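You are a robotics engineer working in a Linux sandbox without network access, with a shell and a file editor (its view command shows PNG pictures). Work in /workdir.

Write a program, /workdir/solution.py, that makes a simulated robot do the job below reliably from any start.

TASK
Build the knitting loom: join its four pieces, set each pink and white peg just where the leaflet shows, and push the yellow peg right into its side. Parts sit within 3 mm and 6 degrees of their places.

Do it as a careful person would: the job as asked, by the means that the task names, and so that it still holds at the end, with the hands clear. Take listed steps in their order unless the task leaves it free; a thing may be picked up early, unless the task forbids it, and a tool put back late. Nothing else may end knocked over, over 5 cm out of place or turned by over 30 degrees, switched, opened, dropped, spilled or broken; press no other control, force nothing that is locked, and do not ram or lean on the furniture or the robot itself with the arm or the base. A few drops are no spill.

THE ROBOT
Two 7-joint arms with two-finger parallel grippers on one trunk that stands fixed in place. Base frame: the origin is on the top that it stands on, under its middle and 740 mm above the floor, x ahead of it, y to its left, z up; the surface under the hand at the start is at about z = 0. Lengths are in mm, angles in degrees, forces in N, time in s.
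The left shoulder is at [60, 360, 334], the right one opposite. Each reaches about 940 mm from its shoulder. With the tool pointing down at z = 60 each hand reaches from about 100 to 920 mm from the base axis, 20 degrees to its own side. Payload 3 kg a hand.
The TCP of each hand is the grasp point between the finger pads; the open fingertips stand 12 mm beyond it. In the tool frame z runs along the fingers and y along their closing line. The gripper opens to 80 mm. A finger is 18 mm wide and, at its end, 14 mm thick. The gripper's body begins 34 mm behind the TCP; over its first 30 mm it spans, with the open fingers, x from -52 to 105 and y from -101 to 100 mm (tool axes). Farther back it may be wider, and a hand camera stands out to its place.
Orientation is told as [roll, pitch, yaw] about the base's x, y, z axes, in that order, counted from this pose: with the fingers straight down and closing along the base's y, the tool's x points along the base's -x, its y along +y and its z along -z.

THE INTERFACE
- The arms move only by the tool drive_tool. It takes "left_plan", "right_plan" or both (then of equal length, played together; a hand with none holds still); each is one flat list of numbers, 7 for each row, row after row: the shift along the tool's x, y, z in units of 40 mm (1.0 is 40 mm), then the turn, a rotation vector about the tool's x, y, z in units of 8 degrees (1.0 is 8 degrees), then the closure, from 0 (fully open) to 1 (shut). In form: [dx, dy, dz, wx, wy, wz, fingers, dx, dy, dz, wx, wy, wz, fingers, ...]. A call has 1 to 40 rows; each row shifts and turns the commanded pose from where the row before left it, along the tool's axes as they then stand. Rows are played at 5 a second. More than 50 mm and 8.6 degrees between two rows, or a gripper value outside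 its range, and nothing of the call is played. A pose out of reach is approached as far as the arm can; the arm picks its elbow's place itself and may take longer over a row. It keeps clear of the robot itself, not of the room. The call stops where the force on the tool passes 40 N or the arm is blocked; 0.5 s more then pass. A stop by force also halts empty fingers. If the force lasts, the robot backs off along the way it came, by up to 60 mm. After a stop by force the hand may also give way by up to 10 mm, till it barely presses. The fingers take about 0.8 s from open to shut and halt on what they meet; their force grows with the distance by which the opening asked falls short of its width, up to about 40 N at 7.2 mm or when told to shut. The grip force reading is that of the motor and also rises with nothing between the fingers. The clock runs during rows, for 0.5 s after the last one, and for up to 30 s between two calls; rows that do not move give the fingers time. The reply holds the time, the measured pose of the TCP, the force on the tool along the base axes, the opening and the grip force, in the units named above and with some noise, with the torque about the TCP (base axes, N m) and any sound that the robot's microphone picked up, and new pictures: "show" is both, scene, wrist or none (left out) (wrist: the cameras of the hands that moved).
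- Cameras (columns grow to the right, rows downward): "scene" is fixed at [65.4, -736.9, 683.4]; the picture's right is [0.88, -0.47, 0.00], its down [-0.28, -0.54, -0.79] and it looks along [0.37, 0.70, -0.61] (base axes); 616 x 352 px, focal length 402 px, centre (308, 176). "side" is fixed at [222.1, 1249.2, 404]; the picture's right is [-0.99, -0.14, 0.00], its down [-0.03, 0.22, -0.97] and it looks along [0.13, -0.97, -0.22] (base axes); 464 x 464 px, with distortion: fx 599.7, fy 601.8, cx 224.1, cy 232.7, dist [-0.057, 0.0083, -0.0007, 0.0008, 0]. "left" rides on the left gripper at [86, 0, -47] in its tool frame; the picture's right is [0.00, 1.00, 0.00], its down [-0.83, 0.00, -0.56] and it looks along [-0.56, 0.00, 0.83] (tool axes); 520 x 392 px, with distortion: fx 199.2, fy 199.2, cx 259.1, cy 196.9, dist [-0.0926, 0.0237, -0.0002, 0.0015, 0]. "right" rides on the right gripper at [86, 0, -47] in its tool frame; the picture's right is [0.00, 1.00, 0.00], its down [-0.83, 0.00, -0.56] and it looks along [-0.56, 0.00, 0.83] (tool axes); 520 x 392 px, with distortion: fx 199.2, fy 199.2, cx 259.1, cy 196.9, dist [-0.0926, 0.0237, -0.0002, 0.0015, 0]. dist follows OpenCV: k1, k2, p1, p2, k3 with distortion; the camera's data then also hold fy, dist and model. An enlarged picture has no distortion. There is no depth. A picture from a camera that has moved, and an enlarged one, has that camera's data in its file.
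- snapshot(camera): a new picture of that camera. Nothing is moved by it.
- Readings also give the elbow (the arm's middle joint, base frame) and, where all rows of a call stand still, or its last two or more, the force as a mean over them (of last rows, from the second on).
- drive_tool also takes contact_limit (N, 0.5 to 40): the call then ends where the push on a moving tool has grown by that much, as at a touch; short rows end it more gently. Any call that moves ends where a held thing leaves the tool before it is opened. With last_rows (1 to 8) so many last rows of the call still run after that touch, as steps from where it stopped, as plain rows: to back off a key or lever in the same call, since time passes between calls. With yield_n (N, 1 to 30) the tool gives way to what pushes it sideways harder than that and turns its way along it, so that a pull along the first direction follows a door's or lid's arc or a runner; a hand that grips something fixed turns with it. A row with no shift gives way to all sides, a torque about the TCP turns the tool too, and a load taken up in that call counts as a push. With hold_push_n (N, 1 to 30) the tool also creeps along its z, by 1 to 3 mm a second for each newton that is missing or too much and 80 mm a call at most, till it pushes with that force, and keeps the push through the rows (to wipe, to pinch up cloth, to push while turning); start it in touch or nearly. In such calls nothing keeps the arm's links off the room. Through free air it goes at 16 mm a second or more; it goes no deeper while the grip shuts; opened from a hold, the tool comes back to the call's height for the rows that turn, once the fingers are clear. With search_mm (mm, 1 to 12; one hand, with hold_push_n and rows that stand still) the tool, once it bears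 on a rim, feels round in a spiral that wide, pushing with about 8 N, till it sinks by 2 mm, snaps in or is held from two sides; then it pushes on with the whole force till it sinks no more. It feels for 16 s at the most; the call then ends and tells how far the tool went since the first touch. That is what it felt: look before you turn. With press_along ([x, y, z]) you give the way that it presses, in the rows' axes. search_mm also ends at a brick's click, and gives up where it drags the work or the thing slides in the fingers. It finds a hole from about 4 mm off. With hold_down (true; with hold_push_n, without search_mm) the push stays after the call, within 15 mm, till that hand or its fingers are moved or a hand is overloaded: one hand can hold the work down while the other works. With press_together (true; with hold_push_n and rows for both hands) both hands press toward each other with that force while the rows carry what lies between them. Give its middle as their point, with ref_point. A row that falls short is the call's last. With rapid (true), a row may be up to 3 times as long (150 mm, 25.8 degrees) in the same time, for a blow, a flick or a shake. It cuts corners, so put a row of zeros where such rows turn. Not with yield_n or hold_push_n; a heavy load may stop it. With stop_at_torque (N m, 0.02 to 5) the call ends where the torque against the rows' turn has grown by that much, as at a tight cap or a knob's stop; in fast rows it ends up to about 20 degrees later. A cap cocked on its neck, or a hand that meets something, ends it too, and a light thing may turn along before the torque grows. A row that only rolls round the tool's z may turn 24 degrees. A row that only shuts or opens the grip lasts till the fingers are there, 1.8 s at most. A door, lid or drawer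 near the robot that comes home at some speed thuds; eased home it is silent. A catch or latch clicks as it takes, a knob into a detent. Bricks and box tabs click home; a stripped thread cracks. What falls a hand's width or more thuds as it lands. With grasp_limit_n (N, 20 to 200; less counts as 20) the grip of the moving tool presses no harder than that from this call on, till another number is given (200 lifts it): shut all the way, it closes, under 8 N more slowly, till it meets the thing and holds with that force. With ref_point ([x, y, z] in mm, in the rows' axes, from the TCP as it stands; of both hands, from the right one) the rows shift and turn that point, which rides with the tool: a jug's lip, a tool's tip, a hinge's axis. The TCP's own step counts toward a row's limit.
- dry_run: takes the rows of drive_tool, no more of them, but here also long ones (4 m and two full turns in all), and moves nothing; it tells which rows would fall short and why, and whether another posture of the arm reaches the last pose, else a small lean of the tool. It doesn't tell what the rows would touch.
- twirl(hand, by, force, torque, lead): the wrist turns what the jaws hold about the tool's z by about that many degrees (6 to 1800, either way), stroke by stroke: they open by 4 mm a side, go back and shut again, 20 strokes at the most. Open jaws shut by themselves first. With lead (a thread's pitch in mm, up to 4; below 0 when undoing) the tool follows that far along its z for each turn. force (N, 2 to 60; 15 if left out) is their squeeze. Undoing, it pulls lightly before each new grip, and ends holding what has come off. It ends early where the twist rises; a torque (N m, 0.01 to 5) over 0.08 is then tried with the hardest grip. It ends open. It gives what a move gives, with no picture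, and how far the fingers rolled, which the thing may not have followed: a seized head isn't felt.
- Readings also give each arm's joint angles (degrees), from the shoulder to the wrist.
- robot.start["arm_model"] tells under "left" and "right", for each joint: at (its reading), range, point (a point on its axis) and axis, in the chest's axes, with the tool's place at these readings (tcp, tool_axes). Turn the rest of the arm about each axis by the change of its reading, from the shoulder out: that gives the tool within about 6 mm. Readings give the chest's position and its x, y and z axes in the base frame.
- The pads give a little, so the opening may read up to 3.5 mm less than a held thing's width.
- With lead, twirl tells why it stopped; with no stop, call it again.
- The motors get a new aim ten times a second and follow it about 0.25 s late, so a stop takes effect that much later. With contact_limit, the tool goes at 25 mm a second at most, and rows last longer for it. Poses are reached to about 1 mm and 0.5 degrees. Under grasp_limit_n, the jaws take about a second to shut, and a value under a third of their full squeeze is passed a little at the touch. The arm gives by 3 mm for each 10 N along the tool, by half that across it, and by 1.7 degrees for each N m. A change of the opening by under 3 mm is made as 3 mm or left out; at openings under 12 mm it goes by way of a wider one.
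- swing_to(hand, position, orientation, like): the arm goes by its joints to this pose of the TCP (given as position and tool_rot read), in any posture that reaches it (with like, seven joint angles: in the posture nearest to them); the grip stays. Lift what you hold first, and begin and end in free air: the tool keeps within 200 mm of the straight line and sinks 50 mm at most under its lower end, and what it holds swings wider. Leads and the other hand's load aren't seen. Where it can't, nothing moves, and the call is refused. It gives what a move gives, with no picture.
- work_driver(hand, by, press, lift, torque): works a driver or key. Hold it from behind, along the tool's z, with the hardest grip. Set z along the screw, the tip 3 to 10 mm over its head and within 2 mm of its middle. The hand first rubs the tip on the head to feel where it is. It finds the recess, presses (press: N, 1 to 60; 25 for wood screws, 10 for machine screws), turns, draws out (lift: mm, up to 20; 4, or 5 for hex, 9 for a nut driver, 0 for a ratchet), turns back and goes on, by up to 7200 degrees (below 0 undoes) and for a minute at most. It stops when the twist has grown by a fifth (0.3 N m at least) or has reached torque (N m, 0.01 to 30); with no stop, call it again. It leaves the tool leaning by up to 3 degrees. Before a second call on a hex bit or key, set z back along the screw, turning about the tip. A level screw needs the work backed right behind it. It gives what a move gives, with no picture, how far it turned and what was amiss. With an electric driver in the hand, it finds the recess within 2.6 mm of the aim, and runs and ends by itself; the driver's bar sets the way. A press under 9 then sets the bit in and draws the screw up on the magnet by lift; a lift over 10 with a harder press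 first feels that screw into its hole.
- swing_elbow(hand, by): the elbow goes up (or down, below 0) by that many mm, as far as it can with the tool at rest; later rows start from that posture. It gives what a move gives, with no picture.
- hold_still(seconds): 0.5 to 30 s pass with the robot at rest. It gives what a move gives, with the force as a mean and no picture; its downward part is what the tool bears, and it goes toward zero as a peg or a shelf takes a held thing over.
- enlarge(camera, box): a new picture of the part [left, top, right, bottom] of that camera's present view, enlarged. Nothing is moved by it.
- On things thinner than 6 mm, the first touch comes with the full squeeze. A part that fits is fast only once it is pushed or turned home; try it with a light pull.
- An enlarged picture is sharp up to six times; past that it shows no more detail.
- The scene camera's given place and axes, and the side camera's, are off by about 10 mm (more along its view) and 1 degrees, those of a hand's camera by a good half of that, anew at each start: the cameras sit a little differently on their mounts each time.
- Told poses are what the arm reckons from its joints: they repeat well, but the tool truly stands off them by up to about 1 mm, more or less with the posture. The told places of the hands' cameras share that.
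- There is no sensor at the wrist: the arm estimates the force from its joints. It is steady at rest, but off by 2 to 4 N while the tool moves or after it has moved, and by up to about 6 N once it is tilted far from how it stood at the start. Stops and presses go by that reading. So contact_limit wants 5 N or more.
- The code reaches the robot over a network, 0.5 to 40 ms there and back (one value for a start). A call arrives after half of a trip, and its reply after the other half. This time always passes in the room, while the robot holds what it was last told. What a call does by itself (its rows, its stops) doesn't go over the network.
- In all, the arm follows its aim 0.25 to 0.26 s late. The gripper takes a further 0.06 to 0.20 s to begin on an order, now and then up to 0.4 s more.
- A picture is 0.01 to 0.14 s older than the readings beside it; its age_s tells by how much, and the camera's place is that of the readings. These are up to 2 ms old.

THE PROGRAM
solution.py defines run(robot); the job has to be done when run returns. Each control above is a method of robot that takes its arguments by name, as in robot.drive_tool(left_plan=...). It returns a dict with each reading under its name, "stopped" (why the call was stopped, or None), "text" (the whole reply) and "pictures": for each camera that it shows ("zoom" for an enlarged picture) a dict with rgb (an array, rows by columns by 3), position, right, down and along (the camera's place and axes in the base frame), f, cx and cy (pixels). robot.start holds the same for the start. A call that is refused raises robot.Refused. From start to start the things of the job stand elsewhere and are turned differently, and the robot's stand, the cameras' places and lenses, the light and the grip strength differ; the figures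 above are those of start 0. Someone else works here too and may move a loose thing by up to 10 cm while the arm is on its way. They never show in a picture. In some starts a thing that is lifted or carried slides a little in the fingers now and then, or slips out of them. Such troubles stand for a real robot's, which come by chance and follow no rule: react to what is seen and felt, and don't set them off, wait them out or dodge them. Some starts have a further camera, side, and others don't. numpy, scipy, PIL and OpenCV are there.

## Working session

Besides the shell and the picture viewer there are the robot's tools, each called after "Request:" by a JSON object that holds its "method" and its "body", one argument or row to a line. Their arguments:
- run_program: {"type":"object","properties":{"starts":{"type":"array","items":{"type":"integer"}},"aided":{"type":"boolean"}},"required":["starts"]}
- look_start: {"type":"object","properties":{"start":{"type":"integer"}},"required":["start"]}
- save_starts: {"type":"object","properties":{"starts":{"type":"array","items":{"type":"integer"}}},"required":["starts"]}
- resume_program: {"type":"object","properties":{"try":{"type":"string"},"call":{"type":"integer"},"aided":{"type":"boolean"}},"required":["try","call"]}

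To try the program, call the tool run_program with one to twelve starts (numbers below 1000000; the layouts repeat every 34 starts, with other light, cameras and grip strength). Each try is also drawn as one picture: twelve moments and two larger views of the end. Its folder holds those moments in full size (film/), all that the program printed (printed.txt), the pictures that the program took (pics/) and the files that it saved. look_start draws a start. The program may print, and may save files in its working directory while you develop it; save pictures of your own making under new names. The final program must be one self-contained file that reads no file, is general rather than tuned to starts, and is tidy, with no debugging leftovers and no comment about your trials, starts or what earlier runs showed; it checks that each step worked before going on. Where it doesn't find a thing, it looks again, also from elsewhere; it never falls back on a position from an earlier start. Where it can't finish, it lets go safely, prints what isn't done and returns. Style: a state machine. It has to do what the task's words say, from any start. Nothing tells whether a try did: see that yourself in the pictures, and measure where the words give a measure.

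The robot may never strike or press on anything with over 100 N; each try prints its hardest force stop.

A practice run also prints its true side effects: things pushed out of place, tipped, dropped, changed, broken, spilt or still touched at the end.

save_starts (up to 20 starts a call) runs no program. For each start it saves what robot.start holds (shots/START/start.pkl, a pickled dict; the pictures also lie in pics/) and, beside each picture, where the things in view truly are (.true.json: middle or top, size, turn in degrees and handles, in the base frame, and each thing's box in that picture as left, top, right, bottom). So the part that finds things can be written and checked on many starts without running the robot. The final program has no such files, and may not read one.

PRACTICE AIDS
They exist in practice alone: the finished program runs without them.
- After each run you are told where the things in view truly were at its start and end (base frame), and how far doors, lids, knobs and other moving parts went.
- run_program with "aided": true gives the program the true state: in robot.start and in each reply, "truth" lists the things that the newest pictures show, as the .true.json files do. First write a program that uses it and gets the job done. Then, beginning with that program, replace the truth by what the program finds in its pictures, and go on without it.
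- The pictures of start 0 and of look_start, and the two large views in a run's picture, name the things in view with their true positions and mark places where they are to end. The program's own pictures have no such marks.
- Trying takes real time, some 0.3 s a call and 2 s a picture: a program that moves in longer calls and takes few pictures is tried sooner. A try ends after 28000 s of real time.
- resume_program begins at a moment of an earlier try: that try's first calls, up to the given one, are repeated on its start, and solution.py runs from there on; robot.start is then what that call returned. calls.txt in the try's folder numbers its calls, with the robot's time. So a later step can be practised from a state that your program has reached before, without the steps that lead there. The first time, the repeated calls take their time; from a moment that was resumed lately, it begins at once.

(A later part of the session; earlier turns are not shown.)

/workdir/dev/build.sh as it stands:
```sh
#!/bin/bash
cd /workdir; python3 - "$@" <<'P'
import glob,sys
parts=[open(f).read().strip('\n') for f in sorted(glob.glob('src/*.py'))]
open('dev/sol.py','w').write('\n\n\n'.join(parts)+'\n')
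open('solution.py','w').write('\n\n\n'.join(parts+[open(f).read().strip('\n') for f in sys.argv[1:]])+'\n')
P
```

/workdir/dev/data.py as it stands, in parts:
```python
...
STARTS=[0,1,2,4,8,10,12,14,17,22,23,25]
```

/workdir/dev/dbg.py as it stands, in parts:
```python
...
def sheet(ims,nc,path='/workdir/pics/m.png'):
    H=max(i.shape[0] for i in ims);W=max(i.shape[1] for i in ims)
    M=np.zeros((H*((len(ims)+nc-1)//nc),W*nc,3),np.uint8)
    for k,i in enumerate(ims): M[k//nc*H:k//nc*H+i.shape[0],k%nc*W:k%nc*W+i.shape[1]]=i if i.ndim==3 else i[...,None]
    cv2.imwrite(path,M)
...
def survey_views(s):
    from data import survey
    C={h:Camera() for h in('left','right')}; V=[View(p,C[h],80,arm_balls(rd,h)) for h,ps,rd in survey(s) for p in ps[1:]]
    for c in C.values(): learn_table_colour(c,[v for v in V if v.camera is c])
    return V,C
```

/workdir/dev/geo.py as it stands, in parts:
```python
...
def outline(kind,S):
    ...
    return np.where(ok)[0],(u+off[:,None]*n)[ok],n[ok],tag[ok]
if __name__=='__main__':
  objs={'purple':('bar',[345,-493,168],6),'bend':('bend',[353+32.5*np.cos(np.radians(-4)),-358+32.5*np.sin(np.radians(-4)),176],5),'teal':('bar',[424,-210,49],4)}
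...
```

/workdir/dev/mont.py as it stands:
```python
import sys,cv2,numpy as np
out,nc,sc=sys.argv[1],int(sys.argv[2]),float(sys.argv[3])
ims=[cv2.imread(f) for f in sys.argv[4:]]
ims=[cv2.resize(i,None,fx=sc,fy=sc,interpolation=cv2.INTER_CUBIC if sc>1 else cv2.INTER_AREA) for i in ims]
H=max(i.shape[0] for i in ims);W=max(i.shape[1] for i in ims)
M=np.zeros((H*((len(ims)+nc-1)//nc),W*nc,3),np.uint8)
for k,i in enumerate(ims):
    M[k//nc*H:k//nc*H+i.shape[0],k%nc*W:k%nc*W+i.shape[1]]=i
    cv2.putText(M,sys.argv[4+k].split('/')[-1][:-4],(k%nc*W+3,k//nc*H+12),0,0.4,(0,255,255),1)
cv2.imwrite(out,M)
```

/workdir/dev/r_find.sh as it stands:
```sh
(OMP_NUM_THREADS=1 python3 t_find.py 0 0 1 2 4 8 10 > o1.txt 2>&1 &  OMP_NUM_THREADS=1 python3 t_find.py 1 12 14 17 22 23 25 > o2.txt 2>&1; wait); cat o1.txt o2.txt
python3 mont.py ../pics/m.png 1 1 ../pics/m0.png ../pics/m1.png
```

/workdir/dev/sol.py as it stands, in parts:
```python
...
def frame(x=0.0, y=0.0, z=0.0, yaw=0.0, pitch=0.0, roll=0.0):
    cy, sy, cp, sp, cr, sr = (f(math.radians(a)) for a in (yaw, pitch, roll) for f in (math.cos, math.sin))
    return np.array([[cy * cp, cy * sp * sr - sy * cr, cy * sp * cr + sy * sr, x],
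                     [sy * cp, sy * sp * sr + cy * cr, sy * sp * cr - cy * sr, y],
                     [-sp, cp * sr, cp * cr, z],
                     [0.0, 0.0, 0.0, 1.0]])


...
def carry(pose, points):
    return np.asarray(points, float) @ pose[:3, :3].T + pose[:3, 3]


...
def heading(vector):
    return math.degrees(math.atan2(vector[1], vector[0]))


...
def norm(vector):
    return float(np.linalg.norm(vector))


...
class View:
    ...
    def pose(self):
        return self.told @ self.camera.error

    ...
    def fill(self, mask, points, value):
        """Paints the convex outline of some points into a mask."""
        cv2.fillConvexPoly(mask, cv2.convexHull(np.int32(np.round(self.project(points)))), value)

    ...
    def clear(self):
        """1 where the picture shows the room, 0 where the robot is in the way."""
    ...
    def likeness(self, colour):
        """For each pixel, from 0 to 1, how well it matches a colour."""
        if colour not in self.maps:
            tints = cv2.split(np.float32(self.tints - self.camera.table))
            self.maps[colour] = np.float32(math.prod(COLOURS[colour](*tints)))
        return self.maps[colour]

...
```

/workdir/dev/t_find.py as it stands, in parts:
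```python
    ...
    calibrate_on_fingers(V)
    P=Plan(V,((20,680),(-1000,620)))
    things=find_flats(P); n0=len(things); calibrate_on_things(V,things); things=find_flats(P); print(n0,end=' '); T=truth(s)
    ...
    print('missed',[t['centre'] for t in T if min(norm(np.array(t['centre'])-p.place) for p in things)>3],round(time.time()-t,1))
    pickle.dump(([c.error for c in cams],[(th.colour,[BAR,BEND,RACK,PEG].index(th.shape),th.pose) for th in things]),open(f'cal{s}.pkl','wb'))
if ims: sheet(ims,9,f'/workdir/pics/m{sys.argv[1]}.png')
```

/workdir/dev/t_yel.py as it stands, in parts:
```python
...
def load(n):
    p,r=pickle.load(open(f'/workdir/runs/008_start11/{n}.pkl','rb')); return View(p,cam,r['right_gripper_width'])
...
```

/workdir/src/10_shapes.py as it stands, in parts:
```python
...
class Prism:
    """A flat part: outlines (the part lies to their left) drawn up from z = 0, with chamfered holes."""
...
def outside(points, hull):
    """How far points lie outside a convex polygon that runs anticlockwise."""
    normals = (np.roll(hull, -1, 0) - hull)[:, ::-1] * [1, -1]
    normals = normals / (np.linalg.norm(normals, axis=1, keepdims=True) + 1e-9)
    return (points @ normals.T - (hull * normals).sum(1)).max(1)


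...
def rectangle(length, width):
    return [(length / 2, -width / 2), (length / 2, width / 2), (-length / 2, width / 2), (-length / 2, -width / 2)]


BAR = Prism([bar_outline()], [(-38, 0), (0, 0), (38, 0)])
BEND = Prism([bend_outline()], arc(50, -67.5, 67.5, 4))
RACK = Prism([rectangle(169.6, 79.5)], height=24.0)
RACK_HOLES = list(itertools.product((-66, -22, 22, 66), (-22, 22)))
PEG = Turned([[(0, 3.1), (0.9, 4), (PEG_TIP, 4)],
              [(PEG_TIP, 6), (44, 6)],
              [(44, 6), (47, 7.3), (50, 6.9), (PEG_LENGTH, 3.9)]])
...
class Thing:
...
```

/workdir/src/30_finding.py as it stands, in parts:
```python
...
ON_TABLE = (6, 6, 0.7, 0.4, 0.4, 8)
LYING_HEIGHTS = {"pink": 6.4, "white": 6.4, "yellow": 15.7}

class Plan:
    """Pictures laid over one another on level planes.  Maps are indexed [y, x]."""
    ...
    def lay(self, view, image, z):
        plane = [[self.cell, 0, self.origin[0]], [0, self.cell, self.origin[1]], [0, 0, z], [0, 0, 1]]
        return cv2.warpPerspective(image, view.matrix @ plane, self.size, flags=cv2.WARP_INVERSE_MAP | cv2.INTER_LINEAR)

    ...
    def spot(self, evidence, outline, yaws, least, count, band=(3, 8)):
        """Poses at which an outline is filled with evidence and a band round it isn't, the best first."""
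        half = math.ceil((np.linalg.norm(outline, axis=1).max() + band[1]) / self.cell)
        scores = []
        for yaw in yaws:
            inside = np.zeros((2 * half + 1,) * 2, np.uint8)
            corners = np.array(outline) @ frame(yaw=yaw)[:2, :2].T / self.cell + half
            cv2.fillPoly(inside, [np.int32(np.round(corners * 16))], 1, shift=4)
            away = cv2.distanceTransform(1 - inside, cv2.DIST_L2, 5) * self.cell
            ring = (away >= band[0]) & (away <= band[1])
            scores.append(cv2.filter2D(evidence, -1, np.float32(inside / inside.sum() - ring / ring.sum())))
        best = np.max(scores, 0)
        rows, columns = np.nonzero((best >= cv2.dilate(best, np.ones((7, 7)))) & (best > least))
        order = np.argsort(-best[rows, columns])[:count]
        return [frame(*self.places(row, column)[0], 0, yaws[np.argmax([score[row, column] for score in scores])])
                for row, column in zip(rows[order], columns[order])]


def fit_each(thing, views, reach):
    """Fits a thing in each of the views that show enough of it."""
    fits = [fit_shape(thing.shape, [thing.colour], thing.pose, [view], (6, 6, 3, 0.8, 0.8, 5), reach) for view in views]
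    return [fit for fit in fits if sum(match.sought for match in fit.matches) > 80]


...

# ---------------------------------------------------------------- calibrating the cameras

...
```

View /workdir/pics/m.png

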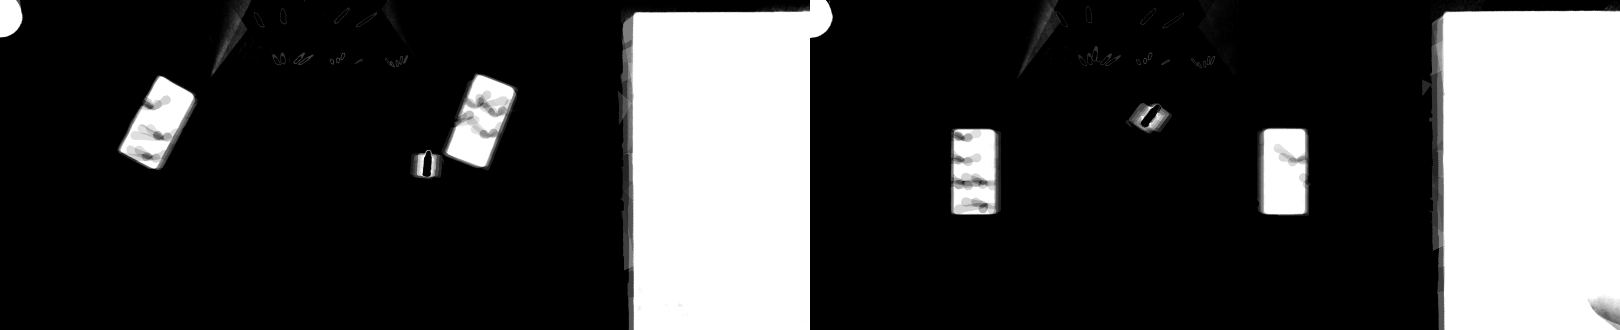

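```bash
cd /workdir && python3 - <<'E'
s=open('src/30_finding.py').read()
a=s.index("            scores.append(cv2.filter2D"); b=s.index("def fit_each")
s=s[:a]+'''            kernel = np.float32(inside / inside.sum() - ring / ring.sum())
            scores.append(cv2.filter2D(evidence, -1, kernel, borderType=cv2.BORDER_CONSTANT))
        best, places = np.max(scores, 0), []
        while len(places) < count and best.max() > least:
            row, column = map(int, np.unravel_index(best.argmax(), best.shape))
            yaw = yaws[np.argmax([score[row, column] for score in scores])]
            places.append(frame(*self.places(row, column)[0], 0, yaw))
            cv2.circle(best, (column, row), max(4, half // 3), 0, -1)
        return places


'''+s[b:]
s=s.replace("LYING_HEIGHTS =","WORK_AREA = ((10, 690), (-1020, 640))\nLYING_HEIGHTS =")
s=s.replace('''# ---------------------------------------------------------------- calibrating''','''def cradle_under(peg):
    return Thing(CRADLE, "wood", frame(*carry(peg.pose, [0, 0, 29])[:2], 0, heading(peg.pose[:3, 2])))


class Clutter:
    """Whatever else stands on the table, carved out of the space in which the pictures don't show the table."""
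    CELL = 6.0
    LEAFLET_SLOPE = math.tan(math.radians(61))

    def __init__(self, views, things):
        plan = Plan(views, ((-60, 900), (-1200, 900)), self.CELL)
        bare, known = [], []
        for view in views:
            bare.append(cv2.erode(np.float32(view.likeness("table") > 0.5) * view.clear, np.ones((3, 3))))
            mask = np.zeros(view.clear.shape, np.uint8)
            for thing in things:
                view.fill(mask, carry(thing.pose, thing.shape.bounds), 1)
            known.append(cv2.dilate(mask, np.ones((13, 13))))

        def count(masks, z):
            return sum(plan.lay(view, np.float32(mask), z) for view, mask in zip(views, masks))

        free = count(bare, 0) > 0.3
        self.outline = self._table_outline(plan, free)
        self.wall = self._far_edge()
        cells = plan.places(*np.indices(free.shape).reshape(2, -1))
        on_table = (outside(cells, self.outline) < -self.CELL).reshape(free.shape)
        unexplained = count([view.clear * (1 - mask) for view, mask in zip(views, known)], 0) > 0.5
        solid = cv2.morphologyEx(np.uint8(on_table & unexplained & ~free), cv2.MORPH_OPEN, np.ones((2, 2)))
        heights, rising = np.zeros(free.shape), solid > 0
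        for z in range(15, 301, 15):
            heights[rising] = z
            rising &= count(bare, z) < 0.3
        self._slope_leaflets(solid, heights, (cells @ self.wall[:2] - self.wall[2]).reshape(free.shape))
        self.balls = self._stack(plan, heights)

    @staticmethod
    def _table_outline(plan, free):
        _, labels, stats, _ = cv2.connectedComponentsWithStats(cv2.morphologyEx(np.uint8(free), cv2.MORPH_OPEN,
                                                                                np.ones((3, 3))))
        cells = plan.places(*np.nonzero(labels == 1 + stats[1:, cv2.CC_STAT_AREA].argmax()))
        return cv2.approxPolyDP(cv2.convexHull(np.float32(cells)), 6, True)[:, 0]

    def _far_edge(self):
        """The wall behind the table, as its normal and its distance from the origin."""
        normals = (np.roll(self.outline, -1, 0) - self.outline)[:, ::-1] * [1, -1]
        longest = np.argmax(normals[:, 0] * (normals[:, 0] > 2 * np.abs(normals[:, 1])))
        normal = normals[longest] / norm(normals[longest])
        return np.r_[normal, self.outline[longest] @ normal]

    def _slope_leaflets(self, solid, heights, depth):
        """A wide thing that reaches back to the wall is a leaflet, and leans back."""
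        count, labels = cv2.connectedComponents(cv2.morphologyEx(solid, cv2.MORPH_CLOSE, np.ones((3, 3))))
        for label in range(1, count):
            part = labels == label
            if part.sum() * self.CELL ** 2 > 40000 and depth[part].max() > -60:
                heights[part] = np.minimum(self.LEAFLET_SLOPE * (depth[part] - depth[part].min() + self.CELL), 265)

    def _stack(self, plan, heights):
        lowest_near = cv2.erode(heights, np.ones((3, 3)))
        rows, columns = np.nonzero(heights)
        balls = [(*place, z, self.CELL / 2) for place, row, column in zip(plan.places(rows, columns), rows, columns)
                 for z in np.arange(heights[row, column], lowest_near[row, column] - 1, -14)]
        return np.array(balls).reshape(-1, 4)


# ---------------------------------------------------------------- calibrating''')
open('src/30_finding.py','w').write(s)
s=open('src/10_shapes.py').read()
s=s.replace("RACK_HOLES =","CRADLE = Prism([rectangle(46, 46)], height=21.0)\nRACK_HOLES =")
open('src/10_shapes.py','w').write(s)
E
sh dev/build.sh; cd dev; sed -i 's/((20,680),(-1000,620))/WORK_AREA/' t_find.py; sh r_find.sh | grep -v '^ .*missed \[\]'; cat > t_clut.py <<'E'
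from dbg import *
import time
from data import STARTS
def world_map(things,cl,sc=.33):
    im=np.zeros((int(960*sc),int(1900*sc),3),np.uint8); px=lambda p:np.int32(np.c_[(800-np.array(p)[:,1])*sc,(880-np.array(p)[:,0])*sc])
    cv2.fillPoly(im,[px(cl.outline)],(70,50,40))
    b=cl.balls[np.argsort(cl.balls[:,2])]; col=cv2.applyColorMap(np.uint8(np.clip(b[:,2]*.85,0,255))[:,None],cv2.COLORMAP_TURBO)[:,0]
    for u,c in zip(px(b),col): cv2.circle(im,tuple(u.tolist()),1,c.tolist(),-1)
    n=cl.wall[:2]; w=px([n*cl.wall[2]+k*np.array([-n[1],n[0]]) for k in(-1200,1200)]); cv2.line(im,tuple(w[0].tolist()),tuple(w[1].tolist()),(0,0,255))
    CC=dict(teal=(160,160,0),purple=(200,0,130),wood=(30,90,140),pink=(150,90,255),white=(255,255,255),yellow=(0,255,255))
    for t in sorted(things,key=lambda t:t.shape is PEG):
        if t.shape is PEG: cv2.fillConvexPoly(im,cv2.convexHull(px(carry(t.pose,PEG.bounds))),CC[t.colour])
        else: cv2.fillPoly(im,[px(carry(t.pose,np.c_[o,0*o[:,0]])) for o in t.shape.outlines],CC[t.colour])
    for y in(-360,360):
        for r in (70,270): cv2.circle(im,tuple(px([[60,y]])[0].tolist()),int(r*sc),(128,128,128),1)
    return im,px
if __name__=='__main__':
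  ims=[]
  for s in STARTS:
    V,C=survey_views(s); E,S=pickle.load(open(f'cal{s}.pkl','rb'))
    for c,e in zip(C.values(),E): c.error=e
    things=[Thing([BAR,BEND,RACK,PEG][k],c,p) for c,k,p in S]; things.append(cradle_under(things[-1]))
    t=time.time(); cl=Clutter(V,things); print(s,len(cl.balls),cl.wall,round(time.time()-t,1))
    pickle.dump(cl,open(f'clut{s}.pkl','wb'))
    im,_=world_map(things,cl); cv2.putText(im,str(s),(5,20),0,.7,(0,255,255),2); ims.append(im)
  sheet(ims,3)
E
python3 t_clut.py
```

```text
6 0 0.6/0.93 0.3/0.95 0.2/0.97 0.6/0.92 0.0/0.86 0.0/0.78
6 1 0.8/0.92 0.9/0.97 0.8/0.96 0.7/0.95 0.0/0.86 0.0/0.76
6 2 1.0/0.94 0.8/0.93 1.5/0.97 1.1/0.92 0.0/0.84 0.0/0.80
6 4 0.4/0.89 1.2/0.95 1.1/0.96 1.1/0.96 0.0/0.85 0.0/0.81
6 8 0.6/0.96 1.1/0.97 0.5/0.96 1.2/0.95 0.0/0.81 0.0/0.79
6 10 0.8/0.92 0.6/0.91 1.3/0.95 0.9/0.93 0.0/0.90 0.0/0.82
6 12 0.9/0.94 0.6/0.98 1.1/0.96 0.5/0.91 0.0/0.92 0.0/0.86
6 14 1.0/0.90 1.2/0.92 1.5/0.97 0.8/0.94 0.0/0.90 0.0/0.73
6 17 0.6/0.91 1.2/0.99 0.5/0.94 0.7/0.91 0.0/0.87 0.0/0.84
6 22 0.6/0.98 0.3/0.92 0.5/0.97 0.4/0.95 0.0/0.85 0.0/0.84
6 23 0.8/0.97 1.0/0.94 0.7/0.96 0.2/0.94 0.0/0.85 0.0/0.77
6 25 0.5/0.93 0.9/0.91 0.6/0.97 0.6/0.92 0.0/0.86 0.0/0.80
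0 8360 [  1.  -0. 732.] 0.6
1 8271 [  1.  -0. 732.] 0.6
2 13530 [  1.  -0. 732.] 0.5
4 16182 [  1.    -0.   730.38] 0.6
8 13464 [  1.  -0. 732.] 0.6
10 16168 [  1.  -0. 732.] 0.6
12 13883 [  1.  -0. 732.] 0.6
14 15357 [  1.  -0. 732.] 0.7
17 8503 [  1.  -0. 732.] 0.6
22 7781 [  1.  -0. 678.] 0.6
23 14104 [  1.  -0. 678.] 0.7
25 15271 [  1.    -0.   729.38] 0.7
```

View /workdir/pics/m.png

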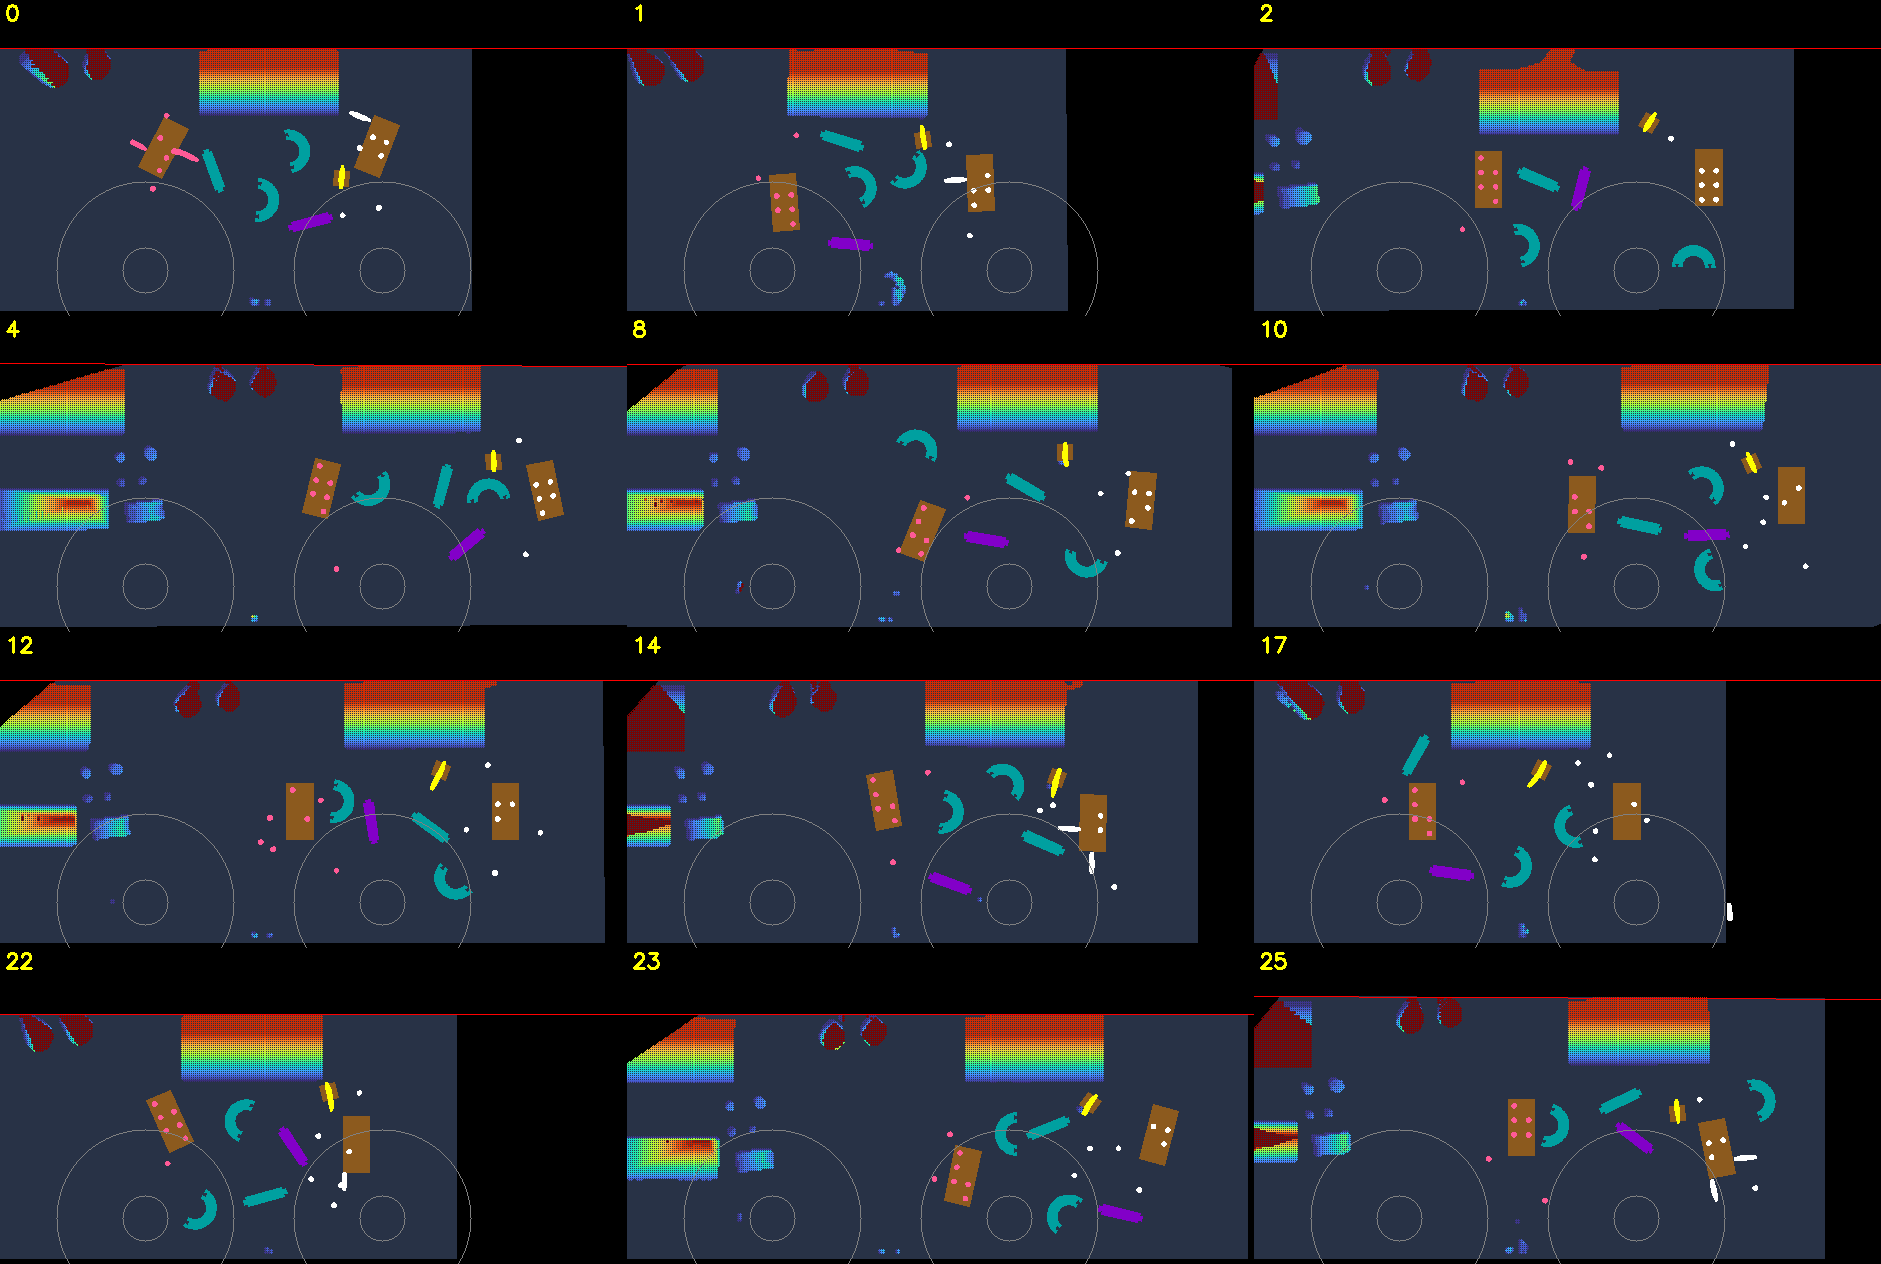

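```bash
cd /workdir
python3 - <<'E'
import pickle,numpy as np
d=pickle.load(open('shots/4/start.pkl','rb')); print({k:(v if k!='right' else '') for k,v in d['arm_model']['right'].items() if k!='joints'}); 
for j in d['arm_model']['right']['joints']: print(j)
print([k for k in d])
E
grep -h -i "fall short" runs/*/printed.txt | cut -c1-420 | sort | uniq | head -5
```

```text
{'at': [-87.59, -23.16, -1.24, 139.8, -0.45, 63.38, -88.46], 'range': [[-164.0, 164.0], [-99.0, 99.0], [-164.0, 164.0], [6.0, 174.0], [-164.0, 164.0], [-33.0, 179.0], [-209.0, 119.0]], 'point': [[60.0, -360.0, 0.0], [60.0, -360.0, 0.0], [54.8, -235.8, 290.6], [56.2, -311.6, 323.0], [65.4, -691.8, 224.6], [65.4, -691.8, 224.6], [67.9, -779.7, 117.5]], 'axis': [[0.0, 0.0, 1.0], [0.9991, 0.0421, 0.0], [-0.0166, 0.393, 0.9194], [0.9997, 0.0222, 0.0085], [0.0237, -0.8935, -0.4484], [0.9997, 0.0257, 0.0015], [0.0015, 0.0003, -1.0]], 'slides': [False, False, False, False, False, False, False], 'tcp': [68.0, -779.7, 17.5], 'tool_axes': [[-1.0, 0.0011, -0.0015], [0.0011, 1.0, 0.0003], [0.0015, 0.0003, -1.0]]}
[126, -509, 30] {'stopped': None, 'text': 'right hand would fall short: row 1, 2 (row 1: joint 2, 4 at its end (1 is at the shoulder); short by 157.0 mm and 89.0 degrees; no clear posture reaches the last pose from here; it does with the tool turned by [26.0, 15.0, 0.0] degrees about the base axes)', 'right hand would fall short': 'row 1, 2 (row 1: joint 2, 4 at its end (1 is at the shoulder); short by 157.0 mm and 8
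[126, -509, 30] {'stopped': None, 'text': 'right hand would fall short: row 1, 2 (row 1: joint 2, 4 at its end (1 is at the shoulder); short by 158.0 mm and 18.0 degrees; no clear posture reaches the last pose from here; it does with the tool turned by [26.0, 15.0, 0.0] degrees about the base axes)', 'right hand would fall short': 'row 1, 2 (row 1: joint 2, 4 at its end (1 is at the shoulder); short by 158.0 mm and 1
[126, -509, 30] {'stopped': None, 'text': 'right hand would fall short: row 1, 2 (row 1: joint 2, 4 at its end (1 is at the shoulder); short by 158.0 mm and 36.0 degrees; no clear posture reaches the last pose from here; it does with the tool turned by [26.0, 15.0, 0.0] degrees about the base axes)', 'right hand would fall short': 'row 1, 2 (row 1: joint 2, 4 at its end (1 is at the shoulder); short by 158.0 mm and 3
[250, -349, 30] {'stopped': None, 'text': "right hand would fall short: row 1, 2 (row 1: the arm would meet the robot's body; short by 84.0 mm and 0.0 degrees; no clear posture reaches the last pose from here; it does with the tool turned by [0.0, 15.0, 0.0] degrees about the base axes)", 'right hand would fall short': "row 1, 2 (row 1: the arm would meet the robot's body; short by 84.0 mm and 0.0 degrees; no clear p
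[300, -360, 20] {'stopped': None, 'text': "right hand would fall short: row 1, 2 (row 1: the arm would meet the robot's body; short by 29.0 mm and 0.0 degrees; another posture of the arm reaches the last pose)", 'right hand would fall short': "row 1, 2 (row 1: the arm would meet the robot's body; short by 29.0 mm and 0.0 degrees; another posture of the arm reaches the last pose)"}Traceback (most recent call last):
  File "<stdin>", line 3, in <module>
KeyError: 'joints'
```

```bash
cd /workdir; ls; ls src dev runs; wc -l src/*; cat dev/build.sh
```

```text
dev
pics
runs
shots
solution.py
src
start0
tr.py
dev:
build.sh
cal0.pkl
cal1.pkl
cal10.pkl
cal12.pkl
cal14.pkl
cal17.pkl
cal2.pkl
cal22.pkl
cal23.pkl
cal25.pkl
cal4.pkl
cal8.pkl
cam11.pkl
clut0.pkl
clut1.pkl
clut10.pkl
clut12.pkl
clut14.pkl
clut17.pkl
clut2.pkl
clut22.pkl
clut23.pkl
clut25.pkl
clut4.pkl
clut8.pkl
data.py
dbg.py
explib.py
geo.pkl
geo.py
mont.py
o1.txt
o2.txt
paddata.pkl
r_find.sh
sol.py
t_cal.py
t_clut.py
t_col.py
t_col2.py
t_find.py
t_leaf.py
t_pad.py
t_pad2.py
t_peg.py
t_plan.py
t_rack.py
t_v.py
t_yel.py
yel.pkl

runs:
003_start11
004_start11
005_start11
006_start11
007_start11
008_start11
009_start0
009_start14
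009_start23
009_start4
010_start0
010_start1
010_start10
010_start12
010_start14
010_start17
010_start2
010_start22
010_start23
010_start25
010_start4
010_start8

src:
00_head.py
10_shapes.py
20_vision.py
30_finding.py
  110 src/00_head.py
  216 src/10_shapes.py
  260 src/20_vision.py
  278 src/30_finding.py
  864 total
#!/bin/bash
cd /workdir; python3 - "$@" <<'P'
import glob,sys
parts=[open(f).read().strip('\n') for f in sorted(glob.glob('src/*.py'))]
open('dev/sol.py','w').write('\n\n\n'.join(parts)+'\n')
open('solution.py','w').write('\n\n\n'.join(parts+[open(f).read().strip('\n') for f in sys.argv[1:]])+'\n')
P
```

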